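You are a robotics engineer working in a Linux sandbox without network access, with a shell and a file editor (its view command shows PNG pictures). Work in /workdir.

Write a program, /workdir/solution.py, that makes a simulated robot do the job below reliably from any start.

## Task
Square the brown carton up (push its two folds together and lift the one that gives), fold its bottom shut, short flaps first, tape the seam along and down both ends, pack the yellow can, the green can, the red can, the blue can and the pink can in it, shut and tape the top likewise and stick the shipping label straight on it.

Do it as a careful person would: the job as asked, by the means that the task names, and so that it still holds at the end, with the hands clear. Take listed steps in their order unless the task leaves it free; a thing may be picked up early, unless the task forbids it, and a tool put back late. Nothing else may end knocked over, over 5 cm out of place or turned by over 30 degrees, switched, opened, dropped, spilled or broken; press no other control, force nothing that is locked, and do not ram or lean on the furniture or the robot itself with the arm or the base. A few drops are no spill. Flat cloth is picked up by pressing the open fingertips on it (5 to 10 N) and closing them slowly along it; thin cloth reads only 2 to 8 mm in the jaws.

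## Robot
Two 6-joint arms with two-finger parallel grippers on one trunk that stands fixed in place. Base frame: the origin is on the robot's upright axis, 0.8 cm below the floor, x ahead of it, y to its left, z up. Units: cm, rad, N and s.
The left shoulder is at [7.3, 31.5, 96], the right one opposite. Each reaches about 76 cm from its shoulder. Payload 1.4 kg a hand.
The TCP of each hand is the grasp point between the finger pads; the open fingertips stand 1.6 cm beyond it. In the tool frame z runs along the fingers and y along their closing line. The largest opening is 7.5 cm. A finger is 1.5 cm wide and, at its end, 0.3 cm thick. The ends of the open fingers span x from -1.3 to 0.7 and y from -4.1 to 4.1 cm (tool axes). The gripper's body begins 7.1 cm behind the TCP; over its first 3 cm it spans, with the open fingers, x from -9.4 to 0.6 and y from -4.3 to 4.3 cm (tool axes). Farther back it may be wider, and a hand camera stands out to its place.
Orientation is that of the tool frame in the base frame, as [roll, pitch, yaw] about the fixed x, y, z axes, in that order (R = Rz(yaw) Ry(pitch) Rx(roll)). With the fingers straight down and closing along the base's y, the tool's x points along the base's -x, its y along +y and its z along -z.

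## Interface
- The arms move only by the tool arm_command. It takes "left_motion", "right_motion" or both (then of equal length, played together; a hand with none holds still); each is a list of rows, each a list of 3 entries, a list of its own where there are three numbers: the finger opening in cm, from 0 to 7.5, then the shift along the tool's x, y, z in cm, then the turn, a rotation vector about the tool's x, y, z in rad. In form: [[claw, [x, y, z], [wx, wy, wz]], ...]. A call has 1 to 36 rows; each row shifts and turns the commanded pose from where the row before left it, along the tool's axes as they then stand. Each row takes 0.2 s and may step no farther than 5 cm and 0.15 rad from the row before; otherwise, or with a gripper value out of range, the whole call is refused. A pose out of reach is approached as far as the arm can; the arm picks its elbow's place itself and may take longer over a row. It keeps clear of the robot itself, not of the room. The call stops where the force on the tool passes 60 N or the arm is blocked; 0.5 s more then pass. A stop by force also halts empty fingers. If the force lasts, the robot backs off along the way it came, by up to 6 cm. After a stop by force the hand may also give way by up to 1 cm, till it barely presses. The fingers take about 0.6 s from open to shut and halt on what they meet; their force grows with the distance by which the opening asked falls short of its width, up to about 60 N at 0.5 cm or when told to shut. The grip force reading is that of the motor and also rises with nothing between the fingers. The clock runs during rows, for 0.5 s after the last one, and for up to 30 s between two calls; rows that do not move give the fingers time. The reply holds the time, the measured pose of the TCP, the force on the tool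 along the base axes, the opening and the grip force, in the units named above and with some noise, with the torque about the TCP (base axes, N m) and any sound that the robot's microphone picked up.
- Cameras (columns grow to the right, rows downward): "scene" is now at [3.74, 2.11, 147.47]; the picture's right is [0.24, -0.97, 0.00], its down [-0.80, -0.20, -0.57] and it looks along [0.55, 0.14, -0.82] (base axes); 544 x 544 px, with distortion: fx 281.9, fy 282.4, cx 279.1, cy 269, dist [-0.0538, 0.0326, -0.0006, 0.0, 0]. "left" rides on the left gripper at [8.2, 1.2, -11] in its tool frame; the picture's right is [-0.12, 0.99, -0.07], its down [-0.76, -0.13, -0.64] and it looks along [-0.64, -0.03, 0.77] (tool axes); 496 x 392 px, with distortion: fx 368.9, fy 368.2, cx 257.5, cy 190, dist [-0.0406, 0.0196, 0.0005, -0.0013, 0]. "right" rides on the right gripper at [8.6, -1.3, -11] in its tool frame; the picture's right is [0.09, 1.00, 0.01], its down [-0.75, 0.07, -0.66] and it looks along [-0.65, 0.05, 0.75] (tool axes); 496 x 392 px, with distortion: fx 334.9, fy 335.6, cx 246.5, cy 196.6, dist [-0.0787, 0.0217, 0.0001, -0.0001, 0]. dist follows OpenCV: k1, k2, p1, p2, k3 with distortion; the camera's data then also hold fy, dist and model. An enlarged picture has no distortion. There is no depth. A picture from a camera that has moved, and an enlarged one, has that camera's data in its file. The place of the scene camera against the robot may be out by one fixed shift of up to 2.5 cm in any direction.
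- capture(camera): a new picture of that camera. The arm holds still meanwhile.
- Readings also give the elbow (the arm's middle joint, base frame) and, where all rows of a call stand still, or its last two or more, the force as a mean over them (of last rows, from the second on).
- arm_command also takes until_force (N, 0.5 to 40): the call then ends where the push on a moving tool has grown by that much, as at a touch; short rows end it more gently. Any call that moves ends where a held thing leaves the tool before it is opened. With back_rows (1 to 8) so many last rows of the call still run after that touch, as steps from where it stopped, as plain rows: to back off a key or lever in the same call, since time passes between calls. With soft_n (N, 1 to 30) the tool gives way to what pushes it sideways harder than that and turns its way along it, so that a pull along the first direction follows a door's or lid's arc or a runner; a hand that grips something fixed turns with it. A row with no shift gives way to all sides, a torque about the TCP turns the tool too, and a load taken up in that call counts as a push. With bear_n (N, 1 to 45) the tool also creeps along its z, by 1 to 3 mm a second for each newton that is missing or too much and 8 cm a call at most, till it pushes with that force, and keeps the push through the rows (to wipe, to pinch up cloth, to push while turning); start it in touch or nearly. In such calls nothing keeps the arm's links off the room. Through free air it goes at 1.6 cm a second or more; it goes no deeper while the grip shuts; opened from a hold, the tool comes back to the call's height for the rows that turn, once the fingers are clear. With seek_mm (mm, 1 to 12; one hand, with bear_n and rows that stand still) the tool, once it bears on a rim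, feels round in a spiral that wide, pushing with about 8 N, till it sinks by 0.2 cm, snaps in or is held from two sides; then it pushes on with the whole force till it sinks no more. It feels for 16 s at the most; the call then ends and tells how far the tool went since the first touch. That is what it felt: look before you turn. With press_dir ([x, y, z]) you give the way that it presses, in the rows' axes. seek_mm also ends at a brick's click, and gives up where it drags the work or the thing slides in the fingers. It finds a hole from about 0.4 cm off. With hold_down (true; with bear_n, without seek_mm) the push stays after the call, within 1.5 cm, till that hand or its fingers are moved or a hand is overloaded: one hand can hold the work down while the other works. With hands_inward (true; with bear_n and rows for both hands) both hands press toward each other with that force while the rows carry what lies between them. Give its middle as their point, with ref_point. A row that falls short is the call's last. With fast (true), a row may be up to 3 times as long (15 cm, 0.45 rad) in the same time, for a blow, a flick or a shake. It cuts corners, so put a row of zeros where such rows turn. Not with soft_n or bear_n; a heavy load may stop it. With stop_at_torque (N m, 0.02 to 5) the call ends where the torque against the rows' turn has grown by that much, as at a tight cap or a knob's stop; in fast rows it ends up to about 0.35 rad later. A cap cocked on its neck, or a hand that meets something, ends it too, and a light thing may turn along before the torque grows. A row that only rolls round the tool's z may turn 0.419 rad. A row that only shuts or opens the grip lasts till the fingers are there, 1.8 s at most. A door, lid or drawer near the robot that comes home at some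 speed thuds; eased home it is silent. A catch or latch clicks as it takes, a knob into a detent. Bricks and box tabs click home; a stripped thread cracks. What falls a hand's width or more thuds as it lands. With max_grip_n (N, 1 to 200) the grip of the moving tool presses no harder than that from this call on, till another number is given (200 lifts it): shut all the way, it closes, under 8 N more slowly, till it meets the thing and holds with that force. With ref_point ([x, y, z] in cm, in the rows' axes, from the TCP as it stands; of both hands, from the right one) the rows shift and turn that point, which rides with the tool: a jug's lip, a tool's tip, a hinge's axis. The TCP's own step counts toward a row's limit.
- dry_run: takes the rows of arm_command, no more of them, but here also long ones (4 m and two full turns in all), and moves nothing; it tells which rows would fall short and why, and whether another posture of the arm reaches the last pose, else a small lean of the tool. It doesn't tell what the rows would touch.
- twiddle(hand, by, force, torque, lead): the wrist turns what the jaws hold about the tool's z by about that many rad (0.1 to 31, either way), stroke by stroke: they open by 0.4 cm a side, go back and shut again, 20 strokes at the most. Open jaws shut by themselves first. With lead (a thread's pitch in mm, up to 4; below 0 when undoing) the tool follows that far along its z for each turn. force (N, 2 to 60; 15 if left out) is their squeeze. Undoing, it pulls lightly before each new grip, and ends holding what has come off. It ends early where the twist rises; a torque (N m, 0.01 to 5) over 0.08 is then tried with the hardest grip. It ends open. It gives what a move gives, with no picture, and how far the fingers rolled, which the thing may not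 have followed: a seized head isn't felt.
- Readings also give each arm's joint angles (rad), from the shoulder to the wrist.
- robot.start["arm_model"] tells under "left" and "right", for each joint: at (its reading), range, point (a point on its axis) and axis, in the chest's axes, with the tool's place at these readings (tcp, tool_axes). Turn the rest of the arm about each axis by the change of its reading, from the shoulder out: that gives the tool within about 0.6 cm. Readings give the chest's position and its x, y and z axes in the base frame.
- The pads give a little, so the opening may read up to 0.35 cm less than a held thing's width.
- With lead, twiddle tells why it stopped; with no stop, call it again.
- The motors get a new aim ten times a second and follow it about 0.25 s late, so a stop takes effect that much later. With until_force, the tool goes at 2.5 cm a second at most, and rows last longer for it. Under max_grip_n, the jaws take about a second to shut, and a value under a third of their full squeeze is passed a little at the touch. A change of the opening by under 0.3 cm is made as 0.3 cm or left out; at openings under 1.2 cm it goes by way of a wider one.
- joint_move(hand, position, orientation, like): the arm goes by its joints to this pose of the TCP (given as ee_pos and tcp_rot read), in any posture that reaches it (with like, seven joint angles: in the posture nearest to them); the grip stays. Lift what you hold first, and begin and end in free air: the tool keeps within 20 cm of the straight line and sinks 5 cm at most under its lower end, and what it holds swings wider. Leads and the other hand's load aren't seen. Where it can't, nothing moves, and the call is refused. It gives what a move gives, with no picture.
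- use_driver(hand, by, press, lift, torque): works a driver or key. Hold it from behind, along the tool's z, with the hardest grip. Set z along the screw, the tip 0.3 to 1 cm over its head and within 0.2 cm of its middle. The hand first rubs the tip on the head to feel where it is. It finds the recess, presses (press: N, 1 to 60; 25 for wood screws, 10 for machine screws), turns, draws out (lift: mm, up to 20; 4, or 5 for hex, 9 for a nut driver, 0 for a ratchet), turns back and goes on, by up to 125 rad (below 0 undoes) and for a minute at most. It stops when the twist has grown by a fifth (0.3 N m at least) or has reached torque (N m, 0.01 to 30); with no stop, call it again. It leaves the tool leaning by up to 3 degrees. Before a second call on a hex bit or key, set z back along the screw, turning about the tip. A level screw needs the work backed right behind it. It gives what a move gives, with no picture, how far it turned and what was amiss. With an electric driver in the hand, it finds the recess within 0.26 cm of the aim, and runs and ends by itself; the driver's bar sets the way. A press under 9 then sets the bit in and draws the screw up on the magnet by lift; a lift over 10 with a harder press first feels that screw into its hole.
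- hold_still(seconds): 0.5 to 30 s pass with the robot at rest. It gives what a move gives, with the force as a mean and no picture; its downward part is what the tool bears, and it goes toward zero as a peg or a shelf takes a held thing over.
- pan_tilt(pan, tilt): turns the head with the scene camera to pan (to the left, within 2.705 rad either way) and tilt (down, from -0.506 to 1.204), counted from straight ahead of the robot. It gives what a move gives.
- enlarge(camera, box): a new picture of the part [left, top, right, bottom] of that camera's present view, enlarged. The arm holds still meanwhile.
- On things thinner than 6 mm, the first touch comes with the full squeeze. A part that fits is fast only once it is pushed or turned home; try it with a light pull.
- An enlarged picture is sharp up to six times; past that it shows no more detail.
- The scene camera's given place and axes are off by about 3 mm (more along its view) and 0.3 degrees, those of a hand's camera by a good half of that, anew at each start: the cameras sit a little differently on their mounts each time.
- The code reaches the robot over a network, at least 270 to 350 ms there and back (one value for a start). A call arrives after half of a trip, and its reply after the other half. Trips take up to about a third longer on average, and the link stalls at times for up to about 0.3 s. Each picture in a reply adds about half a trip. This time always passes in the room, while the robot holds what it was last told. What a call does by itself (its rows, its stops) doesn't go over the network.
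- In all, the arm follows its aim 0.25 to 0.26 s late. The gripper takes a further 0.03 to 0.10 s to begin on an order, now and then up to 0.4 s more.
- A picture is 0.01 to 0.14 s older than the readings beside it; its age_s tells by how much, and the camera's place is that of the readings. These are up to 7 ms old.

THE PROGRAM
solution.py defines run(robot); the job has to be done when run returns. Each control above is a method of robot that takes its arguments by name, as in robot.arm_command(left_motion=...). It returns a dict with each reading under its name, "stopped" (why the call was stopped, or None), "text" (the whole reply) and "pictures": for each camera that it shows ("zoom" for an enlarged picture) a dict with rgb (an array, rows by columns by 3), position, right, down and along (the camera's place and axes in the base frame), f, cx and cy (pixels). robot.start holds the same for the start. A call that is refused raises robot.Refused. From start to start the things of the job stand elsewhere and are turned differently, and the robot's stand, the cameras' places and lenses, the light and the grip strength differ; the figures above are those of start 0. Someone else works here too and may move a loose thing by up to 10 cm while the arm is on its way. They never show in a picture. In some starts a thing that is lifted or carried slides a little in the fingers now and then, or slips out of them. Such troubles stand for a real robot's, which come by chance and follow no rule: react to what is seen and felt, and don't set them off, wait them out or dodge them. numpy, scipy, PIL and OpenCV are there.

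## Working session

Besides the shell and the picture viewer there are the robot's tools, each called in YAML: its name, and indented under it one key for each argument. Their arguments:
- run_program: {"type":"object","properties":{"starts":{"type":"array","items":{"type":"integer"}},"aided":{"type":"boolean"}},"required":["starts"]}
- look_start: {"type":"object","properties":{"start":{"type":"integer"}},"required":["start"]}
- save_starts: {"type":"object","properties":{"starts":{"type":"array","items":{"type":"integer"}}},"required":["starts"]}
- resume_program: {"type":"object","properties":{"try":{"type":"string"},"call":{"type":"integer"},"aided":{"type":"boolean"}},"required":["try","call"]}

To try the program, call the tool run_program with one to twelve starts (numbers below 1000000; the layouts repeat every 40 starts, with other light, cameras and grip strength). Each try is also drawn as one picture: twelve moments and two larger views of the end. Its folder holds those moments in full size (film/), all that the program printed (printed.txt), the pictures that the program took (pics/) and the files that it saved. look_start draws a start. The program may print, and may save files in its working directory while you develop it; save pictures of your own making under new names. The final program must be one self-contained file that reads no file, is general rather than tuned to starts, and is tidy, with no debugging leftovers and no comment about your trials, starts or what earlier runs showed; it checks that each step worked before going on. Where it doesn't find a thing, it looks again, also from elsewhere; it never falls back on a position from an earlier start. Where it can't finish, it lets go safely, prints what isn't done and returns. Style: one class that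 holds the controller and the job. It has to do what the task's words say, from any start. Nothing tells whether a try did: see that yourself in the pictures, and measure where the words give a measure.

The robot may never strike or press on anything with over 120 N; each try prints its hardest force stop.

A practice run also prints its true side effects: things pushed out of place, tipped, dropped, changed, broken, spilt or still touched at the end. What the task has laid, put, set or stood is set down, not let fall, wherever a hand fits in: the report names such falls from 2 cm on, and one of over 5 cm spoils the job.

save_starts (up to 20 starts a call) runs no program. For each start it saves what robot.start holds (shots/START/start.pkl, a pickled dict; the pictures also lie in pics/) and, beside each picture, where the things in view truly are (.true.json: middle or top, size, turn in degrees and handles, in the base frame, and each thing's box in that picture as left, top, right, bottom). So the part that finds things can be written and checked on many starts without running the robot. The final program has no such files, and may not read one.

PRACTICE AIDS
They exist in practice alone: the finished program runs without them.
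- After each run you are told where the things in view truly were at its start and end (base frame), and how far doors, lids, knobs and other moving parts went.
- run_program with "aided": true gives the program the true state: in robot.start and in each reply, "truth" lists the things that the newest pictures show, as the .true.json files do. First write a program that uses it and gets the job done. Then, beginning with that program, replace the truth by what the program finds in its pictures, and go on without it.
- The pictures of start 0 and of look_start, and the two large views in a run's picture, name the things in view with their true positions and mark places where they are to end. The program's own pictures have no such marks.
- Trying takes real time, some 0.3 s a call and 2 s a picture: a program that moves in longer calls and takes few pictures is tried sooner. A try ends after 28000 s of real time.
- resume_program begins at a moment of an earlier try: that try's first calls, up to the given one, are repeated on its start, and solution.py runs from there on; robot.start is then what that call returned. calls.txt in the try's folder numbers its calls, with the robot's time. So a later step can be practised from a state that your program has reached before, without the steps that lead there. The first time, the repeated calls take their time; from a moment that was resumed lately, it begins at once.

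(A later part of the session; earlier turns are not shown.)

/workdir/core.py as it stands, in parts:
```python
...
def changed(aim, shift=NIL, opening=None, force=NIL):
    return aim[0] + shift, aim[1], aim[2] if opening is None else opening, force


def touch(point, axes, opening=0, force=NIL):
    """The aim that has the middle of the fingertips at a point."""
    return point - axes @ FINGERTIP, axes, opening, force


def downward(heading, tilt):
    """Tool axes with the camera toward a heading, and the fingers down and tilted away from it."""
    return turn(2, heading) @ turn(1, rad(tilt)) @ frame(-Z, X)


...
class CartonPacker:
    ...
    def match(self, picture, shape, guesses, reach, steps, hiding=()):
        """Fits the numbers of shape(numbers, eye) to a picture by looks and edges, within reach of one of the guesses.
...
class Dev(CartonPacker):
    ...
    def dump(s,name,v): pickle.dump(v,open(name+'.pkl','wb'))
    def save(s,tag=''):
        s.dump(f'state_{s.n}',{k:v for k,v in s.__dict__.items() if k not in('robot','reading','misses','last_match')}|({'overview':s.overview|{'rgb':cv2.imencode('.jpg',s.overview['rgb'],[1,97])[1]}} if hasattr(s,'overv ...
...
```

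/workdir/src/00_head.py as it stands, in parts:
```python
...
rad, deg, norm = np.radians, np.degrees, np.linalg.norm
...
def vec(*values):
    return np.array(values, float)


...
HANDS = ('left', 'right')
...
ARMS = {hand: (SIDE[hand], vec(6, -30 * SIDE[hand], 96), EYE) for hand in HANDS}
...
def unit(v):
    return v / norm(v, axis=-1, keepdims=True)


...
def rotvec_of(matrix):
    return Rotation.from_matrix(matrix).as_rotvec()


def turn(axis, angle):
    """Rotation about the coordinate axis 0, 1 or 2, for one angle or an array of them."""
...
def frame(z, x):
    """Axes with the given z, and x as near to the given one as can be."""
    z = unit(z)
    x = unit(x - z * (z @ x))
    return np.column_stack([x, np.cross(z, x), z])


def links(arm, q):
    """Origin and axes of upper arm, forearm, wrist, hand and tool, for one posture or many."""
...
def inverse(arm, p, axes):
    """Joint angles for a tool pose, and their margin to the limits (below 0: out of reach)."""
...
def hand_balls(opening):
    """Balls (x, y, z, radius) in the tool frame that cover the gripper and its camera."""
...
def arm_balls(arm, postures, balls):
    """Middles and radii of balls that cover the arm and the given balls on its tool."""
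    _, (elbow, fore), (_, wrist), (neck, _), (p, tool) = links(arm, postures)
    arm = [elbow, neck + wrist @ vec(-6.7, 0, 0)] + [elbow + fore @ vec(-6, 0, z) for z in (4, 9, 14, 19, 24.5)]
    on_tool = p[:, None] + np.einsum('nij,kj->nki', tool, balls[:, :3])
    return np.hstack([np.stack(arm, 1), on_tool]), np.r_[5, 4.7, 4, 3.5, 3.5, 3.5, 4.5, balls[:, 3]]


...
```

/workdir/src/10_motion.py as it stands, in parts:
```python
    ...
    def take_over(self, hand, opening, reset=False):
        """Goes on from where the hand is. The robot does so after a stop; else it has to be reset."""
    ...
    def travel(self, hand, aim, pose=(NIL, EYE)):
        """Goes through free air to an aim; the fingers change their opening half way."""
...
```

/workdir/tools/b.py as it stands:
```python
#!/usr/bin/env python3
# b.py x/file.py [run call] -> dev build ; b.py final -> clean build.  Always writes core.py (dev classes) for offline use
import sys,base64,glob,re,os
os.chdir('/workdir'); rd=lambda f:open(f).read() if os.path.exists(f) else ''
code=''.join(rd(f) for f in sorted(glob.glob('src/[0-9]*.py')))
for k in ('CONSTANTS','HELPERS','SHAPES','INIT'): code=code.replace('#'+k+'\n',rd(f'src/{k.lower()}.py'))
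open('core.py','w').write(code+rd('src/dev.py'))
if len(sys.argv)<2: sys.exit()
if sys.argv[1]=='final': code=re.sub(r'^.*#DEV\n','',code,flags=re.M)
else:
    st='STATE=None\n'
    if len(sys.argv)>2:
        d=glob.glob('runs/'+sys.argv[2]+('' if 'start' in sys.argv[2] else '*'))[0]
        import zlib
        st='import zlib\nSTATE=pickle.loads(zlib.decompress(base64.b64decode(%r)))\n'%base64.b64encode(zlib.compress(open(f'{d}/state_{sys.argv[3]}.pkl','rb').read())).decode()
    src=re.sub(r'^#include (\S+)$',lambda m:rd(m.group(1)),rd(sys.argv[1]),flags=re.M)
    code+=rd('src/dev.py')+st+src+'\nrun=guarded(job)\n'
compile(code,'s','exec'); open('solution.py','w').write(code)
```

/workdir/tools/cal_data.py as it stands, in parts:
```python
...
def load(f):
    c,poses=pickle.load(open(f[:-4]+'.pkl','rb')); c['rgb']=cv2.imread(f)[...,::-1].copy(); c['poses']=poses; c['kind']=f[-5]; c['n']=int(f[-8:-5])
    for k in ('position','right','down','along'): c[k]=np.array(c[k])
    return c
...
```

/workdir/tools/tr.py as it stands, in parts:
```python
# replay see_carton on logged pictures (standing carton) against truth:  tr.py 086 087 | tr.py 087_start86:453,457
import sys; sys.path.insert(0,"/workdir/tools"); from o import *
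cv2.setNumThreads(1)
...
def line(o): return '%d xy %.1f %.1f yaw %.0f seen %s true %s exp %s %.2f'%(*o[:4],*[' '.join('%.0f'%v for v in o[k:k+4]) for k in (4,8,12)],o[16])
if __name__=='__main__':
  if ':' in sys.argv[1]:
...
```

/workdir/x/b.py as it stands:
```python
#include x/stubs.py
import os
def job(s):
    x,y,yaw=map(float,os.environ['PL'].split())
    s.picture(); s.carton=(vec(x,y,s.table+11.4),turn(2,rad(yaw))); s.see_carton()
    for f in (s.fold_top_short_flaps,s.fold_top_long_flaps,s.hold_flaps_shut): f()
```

```bash
cd /workdir && cat src/60_tape.py; for f in runs/09[3-5]_*/log.txt runs/08[89]_*/log.txt; do awk -v f=$f '/CHECKPOINT shorts/{g=1; print f} g&&/crease|see carton/{print} /CHECKPOINT longs|TROUBLE/{if(g) exit}' $f; done 2>/dev/null | grep -v "095_start1[23][01]" | cut -c1-130 | head -64
```

```text
    # ------------------------------------------------------------------ taping

    @staticmethod
    def gun_grasp(way):
        """The aim (gun frame) at the handle: 1 is the grasp for taping, -1 has the hand the other way round."""
        return GUN_GRIP + (way - 1) * 0.7 * X, frame(vec(0.4 - 0.11 * way, 0, -1), way * X), 5.5, NIL

    def take_gun(self):
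        """Takes it for taping; if it points the wrong way for that, it is laid aside first."""
        def cost(pose):
            balls = pose[0] + GUN_BALLS[:, :3] @ pose[1].T, GUN_BALLS[:, 3]
            room = min(*self.gaps(balls, 'table', *GUN_PARTS).values(), *[self.inside_table(p) - 2 for p in balls[0]])
            return (norm(pose[0] - self.gun[0]) + pose[0][1] + 30 * max(3 - room, 0)
                    + 300 * max(0.25 - self.margin('right', placed(pose, self.gun_grasp(1))), 0))

        if self.margin('right', placed(self.gun, self.gun_grasp(1))) < -0.15:
            self.grip_gun(-1)
            self.gun_home = self.gun_home or self.gun
            self.put_gun_down(min(((vec(x, y, self.gun[0][2]), turn(2, rad(yaw))) for x in range(28, 50, 3)
                                   for y in range(-46, -29, 3) for yaw in (-80, -95)), key=cost))
        self.grip_gun(1)

    def grip_gun(self, way):
        grasp = self.gun_grasp(way)
        for _ in range(4):
            before = self.gun
            self.travel('right', changed(grasp, 9 * Z), self.gun)
            self.see_gun('right')
            if apart(self.gun, before) < 2 and self.aim['right'][2] == grasp[2]:
                self.move(self.gun, 2, right=[changed(grasp, 5 * Z), grasp])
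                self.grip(0, 'right')
                if 1.5 < self.opening('right') < 3:
                    self.hold_gun_at(*grasp[:2])
                    for part in GUN_PARTS:
                        del self.obstacles[part]
                    self.nudge('right', 12 * Z)
                    return
                self.grip(5.5, 'right')
                self.nudge('right', 9 * Z)
        raise RuntimeError('the tape gun could not be gripped')

    def hold_gun_at(self, p, axes):
        """Notes the tool's pose in the gun's frame."""
        self.held['right'] = {'name': 'tape gun', 'grasp': (p, axes, 0, NIL), 'tip': (GUN_ROLLER - p) @ axes, 'weight': 4.5,
                              'middle': (vec(2, -0.5, 0) - p) @ axes,
                              'balls': np.c_[(GUN_BALLS[:, :3] - p) @ axes, GUN_BALLS[:, 3]]}

    def put_gun_down(self, pose):
        grasp, self.gun = self.held['right']['grasp'], pose
        self.travel('right', changed(grasp, 11 * Z), pose)
        self.move(pose, right=changed(grasp, 1.5 * Z))
        self.move(pose, 0.5, right=changed(grasp, 0.3 * Z))
        self.held['right'] = None
        self.move(pose, right=grasp, dwell=2)
        self.grip(5, 'right')
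        self.nudge('right', 9 * Z)
        self.see_gun('right')

    def roller_at(self, x, z, lean, along=0, up=0):
        """The aim (carton frame) with the roller over the seam and the handle leaning toward the robot."""
        axes = turn(1, -rad(lean)) @ np.c_[-Z, X, -Y]
        aim = placed((vec(x, 0, z) - axes @ GUN_ROLLER, axes), self.held['right']['grasp'])
        return changed(aim, force=vec(along, 0, up))

    def roll(self, *waypoints, step=0.5, dwell=0):
        """Moves the gun while the left hand leans against its push; gives the roller's x and z, and the replies."""
        hold, along = self.aim['left'], self.carton[1][:, 0]
        aims = [placed(self.carton, self.roller_at(*waypoint)) for waypoint in waypoints]
        text = self.move(step=step, dwell=dwell, right=aims,
                         left=[changed(hold, force=hold[3] * Z - along * (aim[3] @ along)) for aim in aims])
        x, y, z = (self.tip('right') - self.carton[0]) @ self.carton[1]
        self.log('roll', vec(*waypoints[-1]), 'at', vec(x, y, z), 'F', (self.push('right') @ self.carton[1]).round(), 'lean', round(deg(np.arcsin((self.pose('right')[1] @ self.held['right']['grasp'][1].T)[2, 1]))), 'rips', text.count('rip,') + text.count('rip\n') + text.endswith('rip'))  #DEV
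        return x, z, text

    @staticmethod
    def across_seam(height, opening, force=0):
        """The left hand's aim with one fingertip on each long flap, at the near end."""
        return touch(vec(-6.5, 0, height + 0.2), frame(0.3 * X - Z, -X), opening, -force * Z)

    def hold_flaps_shut(self):
        self.approach(left=lambda: self.across_seam(8.5, 7.5))
        self.move(self.carton, 1, dwell=3, left=[self.across_seam(*waypoint) for waypoint in (
            (7, 7.5), (3.6, 7.5), (2, 6.3, 4), (1, 5.7, 8), (0, 5.5, 24), (0, 3, 24))])
        self.expect('the long flaps do not go down', 'left')

    def tape_seam(self):
        """With the flaps held shut: up the far end, along the seam and down the near end, feeling for both edges."""
        def beside_seam(height, force=0):
            return touch(vec(-2, 6.3, height + 0.2), self.long_fork('left', 90)[1], 0, -force * Z)

        self.flaps[:] = 90
        self.see_carton()
        self.travel('right', self.roller_at(14.5, 3, 12), self.carton)
        self.picture('right')  #DEV
        self.move(self.carton, right=[self.roller_at(14, -6, 8), self.roller_at(12.4, -6, 8)])
        wall = self.roll((11.5, -6, 8, -6), dwell=2)[0]
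        x = wall = self.roll((wall, -5, 8, -5, 1), (wall, -1.5, 14, -4.5, 1), step=0.4)[0]
        for height in np.arange(-1.1, 4, 0.35):
            x, top, _ = self.roll((wall, height, 14, -4.5 if x > wall - 0.3 else -2.5, 0.7), step=0.2)
            if x < wall - 1:
                break
        top = self.roll((wall - 1.2, top + 0.1, 14))[1]
        self.roll((wall - 1.2, top - 0.1, 14, 0, -5.5))
        top = self.roll((wall - 5.5, top, 3, -1, -6))[1]
        self.move(left=[changed(self.aim['left']), changed(self.aim['left'], self.carton[1] @ vec(-2, 2, 2.5))])
        self.move(self.carton, left=[changed(beside_seam(3), vec(-4, 1, 0)), beside_seam(3), beside_seam(0), beside_seam(0, 20)])
        self.snap('hold2', self.carton[0], 16)  #DEV
        top = self.roll((0, top, 20, -1, -6), (-7, top, 38, -1, -6), (-9.5, top, 43, -1, -4.5), step=0.6)[1]
        for place in np.arange(-10.2, -16, -0.5):
            x, z, _ = self.roll((place, top, 45, -0.5, np.interp(place, (-11.7, -10.7), (-2.7, -4))), step=0.25)
            if z < top - 0.7:
                break
        x = self.roll((x, top - 1.5, 50, 0, -1), (x, top - 1.7, 54, 4, -1), step=0.4)[0]
        self.cut_tape(*self.roll((x, top - 6.2, 54, 4.5, -1.5), step=0.4))
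        self.move(self.carton, left=[beside_seam(0), beside_seam(7)])

    def cut_tape(self, x, z, text):
        text += self.roll((x, z, 40, 5), (x - 0.5, z - 0.3, 28, 5), dwell=1)[2]
        text += self.roll((x - 3, z, 30), (x - 3.5, 7, 30), step=1.5)[2]
        self.snap('cut', self.carton[0], 16)  #DEV
        if 'snap' not in text:
            raise RuntimeError('the tape was not cut')
[420] crease 20 5.5 0.6 [ 0.3 -0.9 -0.2] [ 0.1 -0.2 -0.5]
runs/095_start123/log.txt
[433] crease 20 5.5 0.1 [-0.1 -0.4 -0.4] [-0.  -0.1 -0.7]
[434] crease 39 5.6 0.1 [-0.  -0.4 -0.4] [ 0.  -0.  -0.6]
[435] crease 58 5.7 -0.1 [-0.1 -0.4 -0.4] [ 0.   0.  -0.6]
[440] see carton [37.7  4.5 85.7  0.  90.  90.  90.  90.  -3. ] 0.92 T bt-1 ft90 lt90 lw87 rt90
[442] crease 20 5.5 0.5 [-0.5  0.8 -0.5] [-0.1  0.1 -0.4]
[443] crease 35 6.0 -0.0 [-0.5  0.6 -0.7] [-0.1  0.1 -0.4]
[444] crease 55 6.0 -0.4 [-0.5  0.5 -0.8] [-0.1  0.1 -0.4]
[447] see carton [38.1  4.  85.7  2.  92.  90.  90.  51.  47. ] 0.95 T bt48 ft53 lt89 lw87 rt89
runs/095_start124/log.txt
[432] crease 20 5.5 0.2 [-0.2 -0.5 -0.5] [ 0.  -0.1 -0.2]
[433] crease 38 5.7 -0.0 [-0.2 -0.5 -0.6] [ 0.  -0.1 -0.3]
[434] crease 58 5.6 -0.3 [-0.2 -0.5 -0.7] [-0.   0.  -0.3]
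[439] see carton [38.6  4.8 84.6  1.  92.  90.  90.  90.  -3. ] 0.94 T ft90 lt90 lw87 rt90
[441] crease 20 5.5 0.6 [-0.3  0.8 -0.4] [-0.3  0.  -0.3]
[442] crease 34 6.1 0.2 [-0.3  0.7 -0.6] [-0.3  0.  -0.3]
[443] crease 52 6.3 -0.3 [-0.3  0.6 -0.8] [-0.3 -0.  -0.4]
[444] crease 72 6.0 -0.5 [-0.4  0.6 -0.7] [-0.2 -0.1 -0.4]
[447] see carton [38.6  4.9 84.6  1.  92.  90.  90.  51.  46. ] 0.96 T bt48 ft53 lt89 lw87 rt89
[517] crease 20 5.5 -0.4 [ 0. -0.  0.] [ 1.4 -0.4 -0.7]
[518] crease 40 5.1 0.6 [ 0.7 -1.1 -0.5] [ 1.7  0.1 -0.8]
[519] crease 54 5.6 1.3 [ 1.2 -1.3  0.3] [ 1.9  0.6 -0.9]
[520] crease 61 7.0 1.6 [ 1.3 -1.4  0.7] [ 2.   0.7 -0.9]
[521] crease 65 8.6 1.7 [ 1.5 -1.2  1. ] [ 2.1  0.7 -0.9]
[522] crease 68 10.0 1.8 [ 1.6 -1.1  1.2] [ 2.2  0.8 -0.8]
[523] crease 70 10.0 1.9 [ 1.6 -1.   1.3] [ 2.2  0.9 -0.9]
[524] crease 71 10.0 2.0 [ 1.7 -1.   1.5] [ 2.2  0.9 -0.9]
[525] crease 71 10.0 2.0 [ 1.7 -1.   1.5] [ 2.2  0.9 -0.9]
[451] crease 20 5.5 0.0 [ 0.3 -0.2  0.2] [ 0.6 -0.3 -0.6]
[452] crease 40 5.5 0.7 [ 0.9 -1.1 -0.4] [ 0.7  0.1 -0.6]
[453] crease 53 6.2 1.2 [ 1.4 -0.9  0.4] [ 0.7  0.5 -0.6]
[454] crease 61 7.4 1.6 [ 1.6 -0.9  0.9] [ 0.6  0.6 -0.6]
[455] crease 66 8.9 1.8 [ 1.7 -0.9  1.2] [ 0.6  0.7 -0.6]
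[456] crease 68 10.0 1.9 [ 1.8 -0.9  1.4] [ 0.7  0.7 -0.6]
[457] crease 69 10.0 1.9 [ 1.9 -0.7  1.4] [ 0.6  0.7 -0.6]
[458] crease 70 10.0 1.9 [ 1.9 -0.7  1.5] [ 0.6  0.8 -0.6]
[459] crease 71 10.0 2.0 [ 1.9 -0.7  1.6] [ 0.6  0.8 -0.6]
runs/095_start147/log.txt
[459] crease 20 5.5 0.3 [ 0.  -0.6 -0.3] [ 0.1 -0.2 -0.2]
[460] crease 37 5.8 0.2 [ 0.  -0.7 -0.4] [ 0.1 -0.1 -0.3]
[461] crease 55 6.0 -0.1 [ 0.  -0.7 -0.6] [ 0.  -0.1 -0.3]
[466] see carton [39.9  4.6 85.3  5.  94.  90.  90.  90.  -3. ] 0.95 T bt-1 ft90 lt90 lw87 rt90
[468] crease 20 5.5 0.9 [-0.4  0.9 -0.5] [ 0.2 -0.2  0.1]
[469] crease 31 6.4 0.4 [-0.4  0.7 -0.6] [ 0.1 -0.2  0.1]
[470] crease 47 6.8 -0.2 [-0.4  0.5 -0.9] [ 0.2 -0.2  0.1]
[471] crease 67 6.6 -0.6 [-0.5  0.4 -1. ] [ 0.2 -0.2  0.1]
[474] see carton [39.9  4.8 85.3  4.  94.  90.  90.  50.  47. ] 0.96 T bt49 ft53 lt89 lw87 rt89
runs/089_start88/log.txt
[527] crease 20 5.5 0.3 [-0.4 -1.  -0.1] [-0.3 -0.6  0.9]
[528] crease 37 5.8 -0.4 [-0.6 -0.9  0. ] [-0.3 -1.4  0.9]
[529] crease 57 5.4 -0.7 [-0.6 -0.5 -0.2] [-0.3 -1.3  0.8]
[534] see carton [38.3  4.4 86.3 -2.  90.  90.  90.  90.  -3. ] 0.94 T bt-1 ft90 lt90 lw89 rt90
[536] crease 20 5.5 0.6 [-0.3  0.9 -0.4] [-0.7  0.2 -0.2]
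[537] crease 34 6.1 0.3 [-0.3  0.9 -0.6] [-0.7  0.2 -0.3]
[538] crease 52 6.3 -0.2 [-0.2  0.8 -0.8] [-0.7  0.1 -0.3]
[539] crease 72 6.2 -0.6 [-0.3  0.7 -0.8] [-0.6  0.  -0.3]
[542] see carton [38.3  4.6 86.3 -1.  89.  90.  90.  90.  45. ] 0.95 T bt48 ft90 lt90 lw89 rt90
[544] see carton [38.8  4.7 86.3  0.  89.  90.  90.  90.  47. ] 0.74 T bt48 ft90 lt90 lw89 rt90
runs/089_start97/log.txt
[445] crease 20 5.5 0.4 [ 0.2 -0.7 -0.4] [-0.1 -0.1 -0.4]
[446] crease 36 5.9 0.7 [ 0.5 -1.6 -0.9] [-0.1 -0.1 -0.4]
[447] crease 49 6.6 0.9 [ 0.4 -2.  -0.4] [-0.1 -0.1 -0.4]
[448] crease 59 7.6 -0.3 [ 0.4 -1.2 -1. ] [-0.1 -0.1 -0.4]
```

```bash
cd /workdir; grep -h "would meet\|meet " runs/*/log.txt | sed 's/.*(row [0-9]*: //; s/;.*//' | cut -c1-100 | sort | uniq -c | sort -rn | head; ls x | tr '\n' ' '; ls runs | grep -E "^0(25|47|52)"; head -c 1500 runs/047*/log.txt; cat tools/fake.py | head -70
```

```text
     35 the arm would meet the other arm
     23 the arm would meet the robot's body
a.py b.py cal.py fakestubs.py full.py stubs.py t.py t1.py t2.py 025_start18
047_start18
052_start18
#!/usr/bin/env python3
# kinematic pre-check of the dev build: fake.py [run dir with pictures]; scene pictures are re-projections of that run's last scene picture
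import os,sys,glob,shutil
os.environ['OMP_NUM_THREADS']='1'
W='/tmp/fk'+''.join(sys.argv[2:3]); shutil.rmtree(W,True); os.makedirs(W); os.chdir(W)
G={'FAKE':True}; exec(open('/workdir/solution.py').read(),G); globals().update(G)
src=sys.argv[1] if len(sys.argv)>1 else '065_start18'; f=sorted(glob.glob(f'/workdir/runs/{src}*/p*s.jpg') or glob.glob('/workdir/runs/065_start18/p*s.jpg'))[-1]
C=pickle.load(open(f[:-4]+'.pkl','rb')); C['rgb']=cv2.imread(f)[...,::-1].copy(); TR=list({t['name']:t for g in sorted(glob.glob(f'/workdir/runs/{src}*/truth*')) if not STATE or int(g[-8:-5])<=STATE['n']+1 for t in json.load(open(g))}.values())
LAY=int(sys.argv[2]) if len(sys.argv)>2 else None; WORST={}
if LAY is not None:
    T={'shipping label':{'name':'shipping label','centre':[64,-30,0],'yaw':-90,'foot_top_z':0},'red tape gun':{'name':'red tape gun','centre':[34,-42,0],'yaw':-90}}
    for g in [g for d in glob.glob('/workdir/runs/*start*') if int(d.split('start')[1])%40==LAY and int(d.split('/')[-1][:3])>83 and os.path.exists(d+'/sights.pkl') for g in sorted(glob.glob(d+'/truth*'))[:1]]: T|={t['name']:t for t in json.load(open(g))}
    T|={t['name']:t for g in glob.glob(f'/workdir/shots/{LAY}/pics/*.true.json') for t in json.load(open(g))['things']}
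    can=[t for n,t in T.items() if n.endswith(' can')][0]; z=can['foot_top_z'][0]; T['shipping label']['centre'][2]=z+7.5; T['red tape gun']['centre'][2]=z+2.9
    for i,c in enumerate(SLOTS): T.setdefault(c+' can',dict(can,name=c+' can',centre=[26+8*i,58,z+4]))
    TR=list(T.values())
TRUNK=[(vec(0, 0, 81.5), EYE, vec(16.2, 45, 3))]+TRUNK[1:]
raw=lambda c:dict(rgb=c['rgb'],position=c['position'],right=c['axes'][:,0],along=c['axes'][:,2],f=c['focus'][0],fy=c['focus'][1],cx=c['centre'][0],cy=c['centre'][1],dist=c['k'])
class R:
    class Refused(Exception): pass
    AQ=[]
    def __init__(s):
        s.start=dict(STATE['reading']) if STATE else pickle.load(open('/workdir/shots/18/start.pkl','rb')); s.r=dict(s.start,stopped=None,text='',truth=TR); s.n=STATE['n'] if STATE else 0
        s.c=dict(STATE['commanded']) if STATE else {h:(vec(*s.r[h+'_ee_pos']),Rotation.from_euler('xyz',s.r[h+'_tcp_rot']).as_matrix()) for h in HANDS}
    def out(s,**k): s.n+=1; return dict(s.r,**k)
    def arm_command(s,**kw):
        n=len(next(v for k,v in kw.items() if 'motion' in k)); out=[]; AQ=s.AQ; s.AQ=[]; assert 0<n<=36; s.r['t']+=0.2*n+0.85
        for i in range(n):
            Q=[]; m=[]
            for h in HANDS:
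                if h+'_motion' in kw:
                    w,d,o=kw[h+'_motion'][i]; p,A=s.c[h]; s.c[h]=(p+A@d,A@rotation(o)); s.r[h+'_opening']=w; assert 0<=w<=7.5,w
                q,mm=inverse(ARMS[h],*s.c[h]); m.append(mm); Q.append(arm_balls(ARMS[h],q[None],hand_balls(s.r[h+'_opening'])))
            g=norm(Q[0][0][0][:,None]-Q[1][0][0],axis=-1)-Q[0][1][:,None]-Q[1][1]
            out.append((g.min(),min((box_gap(P,b)-r).min() for P,r in Q for b in TRUNK),*m,*np.unravel_index(g.argmin(),g.shape)))
        out=np.array(out)
        D=s.dev; st=[f for f in traceback.extract_stack() if f.name not in('move','play','call','arm_command','move_both','nudge','grip','travel','roll','approach','park','stroke','crease','catch_up')][-1]
        if LAY is not None:
            for k,v,lim in (('lean',-round(D.leant),-24 if 'gun' in st.name else -9),('hands',out[:,0].min(),-0.6 if 'bottom_long' in st.name else 0),('body',out[:,1].min(),0.3),('mL',out[:,2].min(),0.015),('mR',out[:,3].min(),0.015),*[(n,min((box_gap(P,b)-r).min() for P,r in AQ) if AQ else 9,-0.1) for n,b in D.obstacles.items() if n not in('table','carton') and not(n[:3]=='gun' and 'gun' in st.name) and not(n in SLOTS and '_can' in st.name) and not(n=='feeder' and 'label' in st.name)]):
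                if v<lim and st.name in os.environ.get('V','').split(): print('  ',st.name,open('/workdir/solution.py').readlines()[st.lineno-1].strip()[:60],k,round(float(v),2),out[out[:,0].argmin(),4:] if k=='hands' else [(i%2,i//2,int(g.argmin())) for i,(P,r) in enumerate(AQ) for g in [np.min([box_gap(P,b) for b in ([D.obstacles[k]] if k in D.obstacles else TRUNK)],0)-r] if g.min()<v+1e-6][:1],n,out[:,0].round(1).tolist() if k=='hands' else '')
                if v<lim: WORST[st.name+':'+k]=min(WORST.get(st.name+':'+k,9),round(float(v),2))
        elif out[:,:2].min()<0.7 or out[:,2:4].min()<0.06: print(s.n+1,[f'{f.name}:{f.lineno}' for f in traceback.extract_stack()][3:-3],'gap,body,margins',out[:,:4].min(0),'pair',out[out[:,0].argmin(),4:],'rows',out[:,:4].argmin(0),n)
        D=s.dev; names=' '.join(f.name for f in traceback.extract_stack())
        for h in HANDS:
            if s.r[h+'_opening']==0: s.r[h+'_opening']=2*D.can_radius if '_can' in names and 'turn_carton' not in names and (h=='left' or 'shift_can' in names) else 2.17 if h=='right' and('gun' in names or 'tape' in names) else 0.25
        for h in HANDS:
            p,A=forward(ARMS[h],D.posture[h]-D.joint_error(h,D.posture[h]-D.joint_offset[h])); s.r[h+'_ee_pos']=p.tolist(); s.r[h+'_tcp_rot']=Rotation.from_matrix(A).as_euler('xyz').tolist()
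        return s.out(text='heard: snap' if 'tape_seam' in names else '')
    def capture(s,camera): return s.out(pictures={camera:raw(C)})
    def enlarge(s,camera,box):
        k=544/(box[2]-box[0]); c=dict(C,rgb=cv2.resize(C['rgb'][box[1]:box[3],box[0]:box[2]],(544,544),interpolation=cv2.INTER_CUBIC),focus=C['focus']*k,centre=(C['centre']+.5-box[:2])*k-.5)
        return s.out(pictures={'zoom':raw(c)})
    def joint_move(s,hand,position,orientation): s.c[hand]=(vec(*position),Rotation.from_euler('xyz',orientation).as_matrix()); return s.out()
    def __getattr__(s,k): return lambda **kw:s.out()
ini=Dev.__init__
def init(s,r,st): r.dev=s; ini(s,r,st)
Dev.__init__=init; Dev.show=Dev.tell=Dev.dump=lambda *a,**k:None; Dev.picture=CartonPacker.picture
le=Dev.lead
def lead(s,h,a):
    r=le(s,h,a); s.robot.AQ.append(arm_balls(s.arm[h],s.posture[h][None],hand_balls(a[2]))); return r
Dev.lead=lead
ro=Dev.roll
def roll(s,*w,**k):
    x,z,t=ro(s,*w,**k); return (10.6 if x>10.7 and z<0 else 8.5 if x>10 and z>0.5 else x),(0.9 if z>0 and x>-11.7 else -0.5 if z>0 else z),t
Dev.roll=roll
G['run'](R())
if LAY is not None: print(LAY,WORST,[l.strip()[-110:] for l in open('log.txt') if 'FAILED' in l or 'TROUBLE' in l][:2],[l.split('POINT')[1].strip() for l in open('log.txt') if 'POINT' in l][-2]); sys.exit()
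print(''.join(l[:900] for l in open('log.txt') if 'FAILED' in l or 'UNREACH' in l or 'POINT end' in l))head: cannot open 'runs/047*/log.txt' for reading: No such file or directory
```

```bash
cd /workdir && cat > x/dry.py <<'E'
def job(s):
    for h in HANDS: s.take_over(h,7.5)
    s.travel('right',touch(vec(38,-30,90),downward(np.pi,0),4)); s.travel('left',touch(vec(38,25,90),downward(np.pi,0),4))
    rnd=np.random.default_rng(1); out=[]
    def rows(h,poses):
        p,A=s.commanded[h]; R=[]
        for q,B,w,_ in poses: R.append([float(w),((q-p)@A).tolist(),rotvec_of(A.T@B).tolist()]); p,A=q,B
        return R
    def sample(h):
        while True:
            a=touch(vec(41,0,88)+rnd.normal(size=3)*(6,5,3),frame(vec(*rnd.normal(size=2)*0.55,-1),turn(2,rnd.uniform(0,6.3))@X),rnd.choice([0,4,7.5]))
            if inverse(ARMS[h],*a[:2])[1]>0.15: return a
    def gap(l,r):
        (P,a),(Q,b)=(arm_balls(ARMS[h],inverse(ARMS[h],*x[:2])[0][None],hand_balls(x[2])) for h,x in zip(HANDS,(l,r)))
        return (norm(P[0][:,None]-Q[0],axis=-1)-a[:,None]-b).min()
    while len(out)<900:
        l,r=sample('left'),sample('right'); d=unit(vec(0,-1,0)+rnd.normal(size=3)*0.6)
        if gap(l,r)>-1: continue
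        ts=[t for t in np.arange(2,22) if gap(l,changed(r,d*t))>5]
        if not ts or inverse(ARMS['right'],r[0]+d*ts[0],r[1])[1]<0.1: continue
        r0=changed(r,d*ts[0])
        try: t=s.robot.dry_run(left_motion=rows('left',[l,l]),right_motion=rows('right',[r0,r]))['text']
        except Exception as e: t='EXC '+str(e)
        out.append((l,r0,r,t))
    s.dump('dry',out)
E
python3 tools/b.py x/dry.py && cat src/init.py && sed -n 152,193p src/00_head.py
```

```text
        self.overview = self.white = self.table_outline = self.bench = self.gun_home = None
        self.table, self.cans, self.can_radius, self.packed = 0, {}, 2.65, []
        self.carton, self.gun, self.label = ((height * Z, turn(2, -np.pi / 2)) for height in (0, 2.9, FEEDER[2]))
        self.stance, self.shear, self.flaps = 'lying', 2, np.zeros(4)
    n = seen = (pixels - picture['centre']) / picture['focus']
    for _ in range(5):
        r2 = (n ** 2).sum(-1, keepdims=True)
        n = seen / (1 + picture['k'][0] * r2 + picture['k'][1] * r2 ** 2)
    return unit(n @ picture['axes'][:, :2].T + picture['axes'][:, 2])


def on_level(picture, pixels, height):
    """Points at a given height that pixels show."""
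    d = rays(picture, pixels)
    return picture['position'] + d * (height - picture['position'][2]) / d[..., 2:]


def fit(errors, x, tolerances):
    """Gauss-Newton; errors(x) gives the measurements' errors, weighed robustly, and the priors' ones."""
    for tolerance in tolerances:
        measured, prior = errors(x)
        now = np.r_[measured, prior]
        weight = np.r_[(1 + (measured / tolerance) ** 2) ** -0.5, np.ones(len(prior))]
        slope = np.array([np.concatenate(errors(x + step)) - now for step in 1e-3 * np.eye(len(x))]) * 1e3
        x = x - np.linalg.lstsq((slope * weight).T, now * weight, rcond=None)[0]
    return x
#HELPERS
#SHAPES


class CartonPacker:
    """The controller of both arms, the eyes and the job. A step that fails raises RuntimeError."""

    def __init__(self, robot):
        self.robot = robot
        self.reading = dict(robot.start)
        self.arm = dict(ARMS)
        self.joint_offset = {hand: np.zeros(6) for hand in HANDS}
        self.camera_offset = np.zeros(6)
        self.obstacles = {'table': (vec(60, 0, 43), EYE, vec(45, 90, 43))}
        self.aim, self.posture, self.commanded = {}, {}, {}
        self.last_way = {hand: np.zeros(6) for hand in HANDS}
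        self.held = {hand: None for hand in HANDS}
        for hand in HANDS:
            self.take_over(hand, self.opening(hand))
#INIT
```

run_program:
  starts: [18]
  aided: true

```text
start 18: the program crashed; ended at 331 s after 902 calls; force stops 0; side effects: none; picture: runs/096_start18/film.png
truly, at the start (base frame, cm): brown carton middle [42.5, 0.7, 73.6], turned -96.0 degrees; yellow can middle [58.5, 15.8, 77.7], turned 12.0 degrees; brown carton inside top [37.6, 1.2, 81.3], turned -96.0 degrees; green can middle [29.7, 30.5, 77.7], turned 168.0 degrees; red can middle [50.8, 28.5, 77.7], turned -164.0 degrees; blue can middle [43.2, 36.8, 77.7], turned 90.0 degrees; pink can middle [58.2, 24.2, 77.7], turned -165.0 degrees; shipping label middle [49.8, -45.8, 80.9], turned -96.0 degrees; red tape gun middle [33.6, -42.0, 76.3], turned -100.0 degrees; label feeder middle [52.3, -46.0, 77.2], turned -96.0 degrees; brown carton right bottom flap middle [31.7, -16.3, 73.9], turned to -0.0 degrees (shut 90.0, open 0.0); brown carton right wall middle [40.7, -17.2, 73.9], turned to 2.0 degrees (shut 90.0, open 0.0); brown carton back bottom flap middle [31.6, -13.2, 74.5], turned to 0.0 degrees (shut 90.0, open 0.0); brown carton back wall middle [41.0, -14.2, 74.5], turned to 178.0 degrees (shut 90.0, open 0.0); brown carton right top flap middle [49.6, -18.1, 73.9], turned to -0.0 degrees (shut 90.0, open 0.0); brown carton back top flap middle [50.3, -15.2, 74.5], turned to 0.0 degrees (shut 90.0, open 0.0)
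truly, at the end (base frame, cm): brown carton middle [42.5, 0.7, 73.6], turned -96.0 degrees; yellow can middle [58.5, 15.8, 77.7], turned 12.0 degrees; brown carton inside top [37.6, 1.2, 81.3], turned -96.0 degrees; green can middle [29.7, 30.5, 77.7], turned 168.0 degrees; red can middle [50.8, 28.5, 77.7], turned -164.0 degrees; blue can middle [43.2, 36.8, 77.7], turned 90.0 degrees; pink can middle [58.2, 24.2, 77.7], turned -165.0 degrees; shipping label middle [49.8, -45.8, 80.9], turned -96.0 degrees; red tape gun middle [33.6, -42.0, 76.3], turned -100.0 degrees; brown carton right wall middle [40.7, -17.2, 73.9], turned to 2.0 degrees (shut 90.0, open 0.0); brown carton back wall middle [41.0, -14.2, 74.5], turned to 178.0 degrees (shut 90.0, open 0.0); brown carton right top flap middle [49.6, -18.1, 73.9], turned to -0.0 degrees (shut 90.0, open 0.0); brown carton back bottom flap middle [31.6, -13.2, 74.5], turned to 0.0 degrees (shut 90.0, open 0.0); brown carton back top flap middle [50.3, -15.2, 74.5], turned to 0.0 degrees (shut 90.0, open 0.0); label feeder middle [52.3, -46.0, 77.2], turned -96.0 degrees; brown carton left bottom flap middle [33.9, 4.6, 74.3], turned to 0.0 degrees (shut 90.0, open 0.0)
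truly, parts that move: brown carton right bottom flap turns from 90 (shut) to 0 (open) degrees: -0 at the start, -0 to -0 on the way, -0 at the end; brown carton right wall turns from 90 (shut) to 0 (open) degrees: 2 at the start, 2 to 2 on the way, 2 at the end; brown carton back bottom flap turns from 90 (shut) to 0 (open) degrees: 0 at the start, 0 to 0 on the way, 0 at the end; brown carton back wall turns from 90 (shut) to 0 (open) degrees: 178 at the start, 178 to 178 on the way, 178 at the end; brown carton right top flap turns from 90 (shut) to 0 (open) degrees: -0 at the start, -0 to -0 on the way, -0 at the end; brown carton back top flap turns from 90 (shut) to 0 (open) degrees: 0 at the start, 0 to 0 on the way, 0 at the end; brown carton left bottom flap turns from 90 (shut) to 0 (open) degrees: 0 at the start, 0 to 0 on the way, 0 at the end
Traceback (most recent call last):
  File "solution.py", line 1961, in run
    s.save('end')
    ~~~~~~^^^^^^^
  File "solution.py", line 1917, in save
    s.dump(f'state_{s.n}',{k:v for k,v in s.__dict__.items() if k not in('robot','reading','misses','last_match')}|({'overview':s.overview|{'rgb':cv2.imencode('.jpg',s.overview['rgb'],[1,97])[1]}} if hasattr(s,'overview') else {})|{'reading':{k:v for k,v in s.reading.items() if k!='pictures'}}); s.log('CHECKPOINT',tag,'t',s.reading['t'])
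                                                                                                                                                                      ~~~~~~~~~~^^^^^^^
TypeError: 'NoneType' object is not subscriptable
```

```bash
cd /workdir && cat > /tmp/a.py <<'E'
import sys; sys.path.insert(0,"/workdir/tools"); from o import *
import re,collections
D=pickle.load(open('runs/096_start18/dry.pkl','rb'))
for d in D[:4]: print(d[3][:420].replace('\n',' | '))
print(collections.Counter(re.sub(r'[-\d.]+','#',d[3])[:130] for d in D).most_common(8))
E
python3 /tmp/a.py
```

```text
right hand would fall short: row 2 (row 2: the arm would meet the other arm; short by 4.6 cm and 0.0 rad; another posture of the arm reaches the last pose)
every row is in reach
every row is in reach
right hand would fall short: row 2 (row 2: the arm would meet the other arm; short by 11.0 cm and 0.0 rad; another posture of the arm reaches the last pose)
[('right hand would fall short: row # (row #: the arm would meet the other arm; short by # cm and # rad; another posture of the arm r', 603), ('every row is in reach', 278), ("right hand would fall short: row #, # (row #: the arm would meet the robot's body; short by # cm and # rad; another posture of the", 10), ('left hand would fall short: row # (row #: the arm would meet the other arm; short by # cm and # rad; another posture of the arm re', 6), ("right hand would fall short: row # (row #: the arm would meet the robot's body; short by # cm and # rad; another posture of the ar", 2), ('right hand would fall short: row # (row #: the arm would meet the other arm; short by # cm and # rad; no clear posture reaches the', 1)]
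```

```bash
cd /workdir && cat > tools/selfc.py <<'E'
import sys; sys.path.insert(0,"/workdir/tools"); from o import *
import re,collections
D=pickle.load(open('/workdir/runs/096_start18/dry.pkl','rb'))
B=[];F=[]
for l,r0,r,t in D:
    m=re.match(r'right hand would fall short: row 2 \(row 2: the arm would meet the other arm; short by ([\d.]+) cm',t)
    if m: B.append((l,changed(r,unit(r0[0]-r[0])*float(m[1])),norm(r0[0]-r[0]),float(m[1])))
    elif t.startswith('every'): F.append((l,r))
def G(l,r):
    (P,a),(Q,b)=(arm_balls(ARMS[h],inverse(ARMS[h],*x[:2])[0][None],hand_balls(x[2])) for h,x in zip(HANDS,(l,r)))
    return norm(P[0][:,None]-Q[0],axis=-1)-a[:,None]-b
N='elbow wristm f4 f9 f14 f19 f24 body13 neck17 cam bracket tip f1 f2 f3 b1 b2 tip f1 f2 f3 b1 b2'.split()
if __name__=='__main__':
    S=collections.defaultdict(list)
    for l,r,*_ in B:
        g=G(l,r); i,j=np.unravel_index(g.argmin(),g.shape); S[tuple(sorted((N[i],N[j])))].append(g.min())
    for k,v in sorted(S.items(),key=lambda kv:-len(kv[1]))[:24]: print(k,len(v),np.percentile(v,[0,25,50,75,100]).round(1))
    print(np.percentile(sum(S.values(),[]),[0,5,25,50,75,95,99,100]), np.percentile([G(*f).min() for f in F],[0,5,25,50,100]))
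    print([(round(b[2],1),b[3]) for b in B[:14]])
E
python3 tools/selfc.py
```

```text
('wristm', 'wristm') 112 [-3.4 -2.5 -2.  -1.7  0.3]
('cam', 'wristm') 50 [-3.3 -2.6 -2.2 -1.8 -0.8]
('b2', 'wristm') 48 [-2.8 -1.8 -1.  -0.4  1.3]
('f24', 'wristm') 46 [-1.3 -0.7 -0.5 -0.3  0.3]
('neck17', 'wristm') 42 [-3.1 -2.3 -1.8 -1.2 -0.3]
('b1', 'cam') 25 [-4.5 -3.4 -2.9 -1.7 -0.1]
('b2', 'f3') 20 [-3.2 -2.9 -2.1 -1.4 -0.6]
('b2', 'b2') 18 [-4.9 -3.8 -2.6 -1.9 -0.6]
('b1', 'b2') 16 [-4.  -3.3 -2.7 -2.  -0.6]
('f3', 'wristm') 16 [-2.7 -0.7 -0.   0.6  1.7]
('b1', 'wristm') 15 [-3.  -2.1 -1.7 -1.  -0.4]
('b2', 'cam') 13 [-4.9 -3.4 -2.8 -2.7 -1.2]
('b2', 'f2') 13 [-4.2 -3.8 -2.  -1.5 -0.7]
('cam', 'neck17') 13 [-3.3 -2.6 -2.1 -0.8 -0.1]
('f2', 'wristm') 12 [-3.3 -2.3 -1.6  0.1  0.5]
('body13', 'cam') 10 [-3.6 -3.1 -2.8 -2.4 -1.9]
('f2', 'f2') 9 [-4.1 -3.7 -3.5 -2.4 -1.3]
('b2', 'f1') 9 [-3.  -2.2 -2.1 -1.3 -0.4]
('f19', 'wristm') 8 [-1.6 -1.1 -0.9 -0.1  1.2]
('f2', 'f3') 8 [-3.7 -2.9 -2.6 -2.1 -1.2]
('b1', 'f2') 8 [-4.2 -2.9 -2.4 -1.8 -0.1]
('cam', 'f2') 7 [-4.1 -3.5 -2.9 -2.  -0.4]
('b1', 'f3') 7 [-4.2 -3.3 -2.8 -2.5 -1.9]
('f14', 'wristm') 6 [-1.7 -1.3 -0.8 -0.5 -0. ]
[-4.94 -3.63 -2.57 -1.84 -0.9   0.48  1.67  2.46] [-4.99 -3.63 -2.7  -2.1  -1.  ]
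[(np.float64(14.0), 4.6), (np.float64(20.0), 11.0), (np.float64(11.0), 3.5), (np.float64(21.0), 11.4), (np.float64(20.0), 6.6), (np.float64(10.0), 3.5), (np.float64(21.0), 13.9), (np.float64(18.0), 11.5), (np.float64(10.0), 2.2), (np.float64(10.0), 3.0), (np.float64(12.0), 1.7), (np.float64(13.0), 5.0), (np.float64(13.0), 4.5), (np.float64(17.0), 9.4)]
```

```bash
cd /workdir && sed -n 77,118p src/00_head.py; cat > tools/selfit.py <<'E'
import sys; sys.path.insert(0,"/workdir/tools"); from selfc import *
from scipy.optimize import least_squares
# balls: (link, x,y,z,r, finger sign)
def frames(h,a):
    L=links(ARMS[h],inverse(ARMS[h],*a[:2])[0]); return [(L[1][0],L[1][1]),(L[3][0],L[2][1]),L[4]]
init=[(0,-6,0,z,2.8,0) for z in (9,14,19,22)]+[(0,-6,y,24.5,3.5,0) for y in (-2,2)]+[(1,-6.7,y,z,3,0) for y in (-1.5,1.5) for z in (-3,1)]+[(1,-4,0,0,3,0)]
init+=[(2,-4.4,0,-13,3,0),(2,-4.4,0,-17,3.5,0),(2,8.6,0,-11.7,1.5,0),(2,-1.7,2,-9,2,0),(2,-1.7,-2,-9,2,0),(2,-7,2,-9,2,0),(2,-7,-2,-9,2,0)]
for sg in (1,-1): init+=[(2,-.3,0,.8,.4,sg),(2,-1,0,-1.5,.6,sg),(2,-1.8,.4*sg,-4.3,1.4,sg),(2,-5,.6*sg,-6,1.5,sg)]
init=np.array(init,float); K=init[:,0].astype(int)
def pack(S):
    O=[]
    for k,h in enumerate(HANDS):
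        Fr=[frames(h,s[k]) for s in S]; O.append((np.array([[f[0] for f in x] for x in Fr])[:,K],np.array([[f[1] for f in x] for x in Fr])[:,K],np.array([s[k][2] for s in S])))
    return O
def gaps(x,O):
    b=x.reshape(-1,4); P=[]
    for k,(p,A,w) in enumerate(O):
        loc=b[None,:,:3]+(w[:,None]/2*init[:,5])[...,None]*Y; loc[:,13,1]+=(1.2,-1.3)[k]*0
        P.append(p+np.einsum('nkij,nkj->nki',A,loc))
    return norm(P[0][:,:,None]-P[1][:,None],axis=-1)-b[:,3][:,None]-b[:,3]
if __name__=='__main__':
    OB,OF=pack(B),pack(F); x0=init[:,1:5].ravel()
    f=lambda x:np.r_[gaps(x,OB).min((1,2)),np.minimum(gaps(x,OF).min((1,2)),0),0.25*(x-x0)]
    r=least_squares(f,x0,loss='soft_l1',f_scale=0.5,max_nfev=25); np.save('/workdir/tools/selfit.npy',r.x)
    print(np.c_[K,r.x.reshape(-1,4)].round(1)); print(np.percentile(r.fun[:len(B)],[0,1,5,25,50,75,95,99,100]))
E
time python3 tools/selfit.py
```

```text
def links(arm, q):
    """Origin and axes of upper arm, forearm, wrist, hand and tool, for one posture or many."""
    s, shoulder, mount = arm
    base = mount @ turn(2, s * q[..., 0])
    upper = base @ turn(1, q[..., 1])
    fore = upper @ turn(1, q[..., 2])
    wrist = fore @ turn(1, q[..., 3])
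    tool = wrist @ turn(0, s * (q[..., 4] - np.pi / 2)) @ turn(2, s * q[..., 5])
    steps = [base @ vec(2, 0, 0), upper @ vec(0, 0, 26.4), fore @ vec(-6, 0, 24.5), wrist @ vec(0, 0, 7.4),
             tool @ WRIST_TO_TCP]
    return list(zip(shoulder + np.cumsum(steps, axis=0), (upper, fore, wrist, tool, tool)))


def forward(arm, q):
    return links(arm, q)[-1]


def inverse(arm, p, axes):
    """Joint angles for a tool pose, and their margin to the limits (below 0: out of reach)."""
    s, shoulder, mount = arm
    w = (p - axes @ WRIST_TO_TCP - shoulder) @ mount
    swing = np.arctan2(w[1], w[0])
    m = turn(2, -swing) @ mount.T @ axes
    pitch = (np.arctan2(m[0, 2], m[2, 2]) + 0.5) % (2 * np.pi) - 0.5
    out, up = np.hypot(w[0], w[1]) - 2 - 7.4 * np.sin(pitch), w[2] - 7.4 * np.cos(pitch)
    upper, fore, span = 26.4, 25.224, np.hypot(out, up)
    bend = np.arccos(np.clip((span ** 2 - upper ** 2 - fore ** 2) / (2 * upper * fore), -1, 1))
    lift = np.arctan2(out, up) - np.arctan2(fore * np.sin(bend), upper + fore * np.cos(bend))
    elbow = bend + 0.2402
    q = vec(s * swing, lift, elbow, pitch - lift - elbow, np.pi / 2 - s * np.arcsin(np.clip(m[1, 2], -1, 1)),
            s * np.arctan2(m[1, 0], m[1, 1]))
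    return q, min((q - JOINT_LOW).min(), (JOINT_HIGH - q).min(), (upper + fore - span) / 10)


def jacobian(arm, q, point):
    """Motion (m) of a point on the tool for each joint's turn."""
    (p0, upper), (p1, _), (p2, wrist), (p3, tool), _ = links(arm, q)
    s, y = arm[0], upper[:, 1]
    axes = np.array([s * Z, y, y, y, s * wrist[:, 0], s * tool[:, 2]])
    return np.cross(axes, point - np.array([arm[1], p0, p1, p2, p3, p3])).T / 100


[[  0.   -5.2  -0.7   2.1   7.9]
 [  0.   -6.8   0.2  14.1   3.7]
 [  0.   -5.1  -0.   18.2   3.3]
 [  0.   -6.    0.   22.    2.8]
 [  0.   -5.9  -0.3  24.7   4.7]
 [  0.   -5.9   0.6  25.1   4.6]
 [  1.   -6.8  -0.2  -2.2   3.3]
 [  1.   -8.2  -1.3   1.2   1.7]
 [  1.   -8.4   2.   -1.1   1.4]
 [  1.   -7.7   0.6   1.1   2.3]
 [  1.   -4.2   0.1  -0.    3.1]
 [  2.   -4.2   0.  -14.9   2.7]
 [  2.   -4.4  -0.  -17.1   3.1]
 [  2.    9.1   0.1 -12.2   1. ]
 [  2.   -0.7   4.2  -7.3   0.7]
 [  2.    0.4  -4.3  -9.    0.8]
 [  2.   -9.1   4.5  -7.    0.8]
 [  2.   -9.9  -3.8  -8.2   0.8]
 [  2.   -0.6   1.2   2.3   0.5]
 [  2.   -1.1   0.   -1.1   0.2]
 [  2.    0.2   1.4  -4.3   0.2]
 [  2.   -6.    1.6  -3.3   0.7]
 [  2.    1.7  -1.1   1.8   0.7]
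 [  2.   -2.3   0.   -3.    0.8]
 [  2.   -0.4  -2.5  -4.1   0.2]
 [  2.   -6.9  -2.2  -5.2   0.6]]
[-1.38 -0.98 -0.57 -0.17  0.02  0.21  0.8   1.46  1.81]
real	1m2.862s
user	0m52.946s
sys	0m9.200s
```

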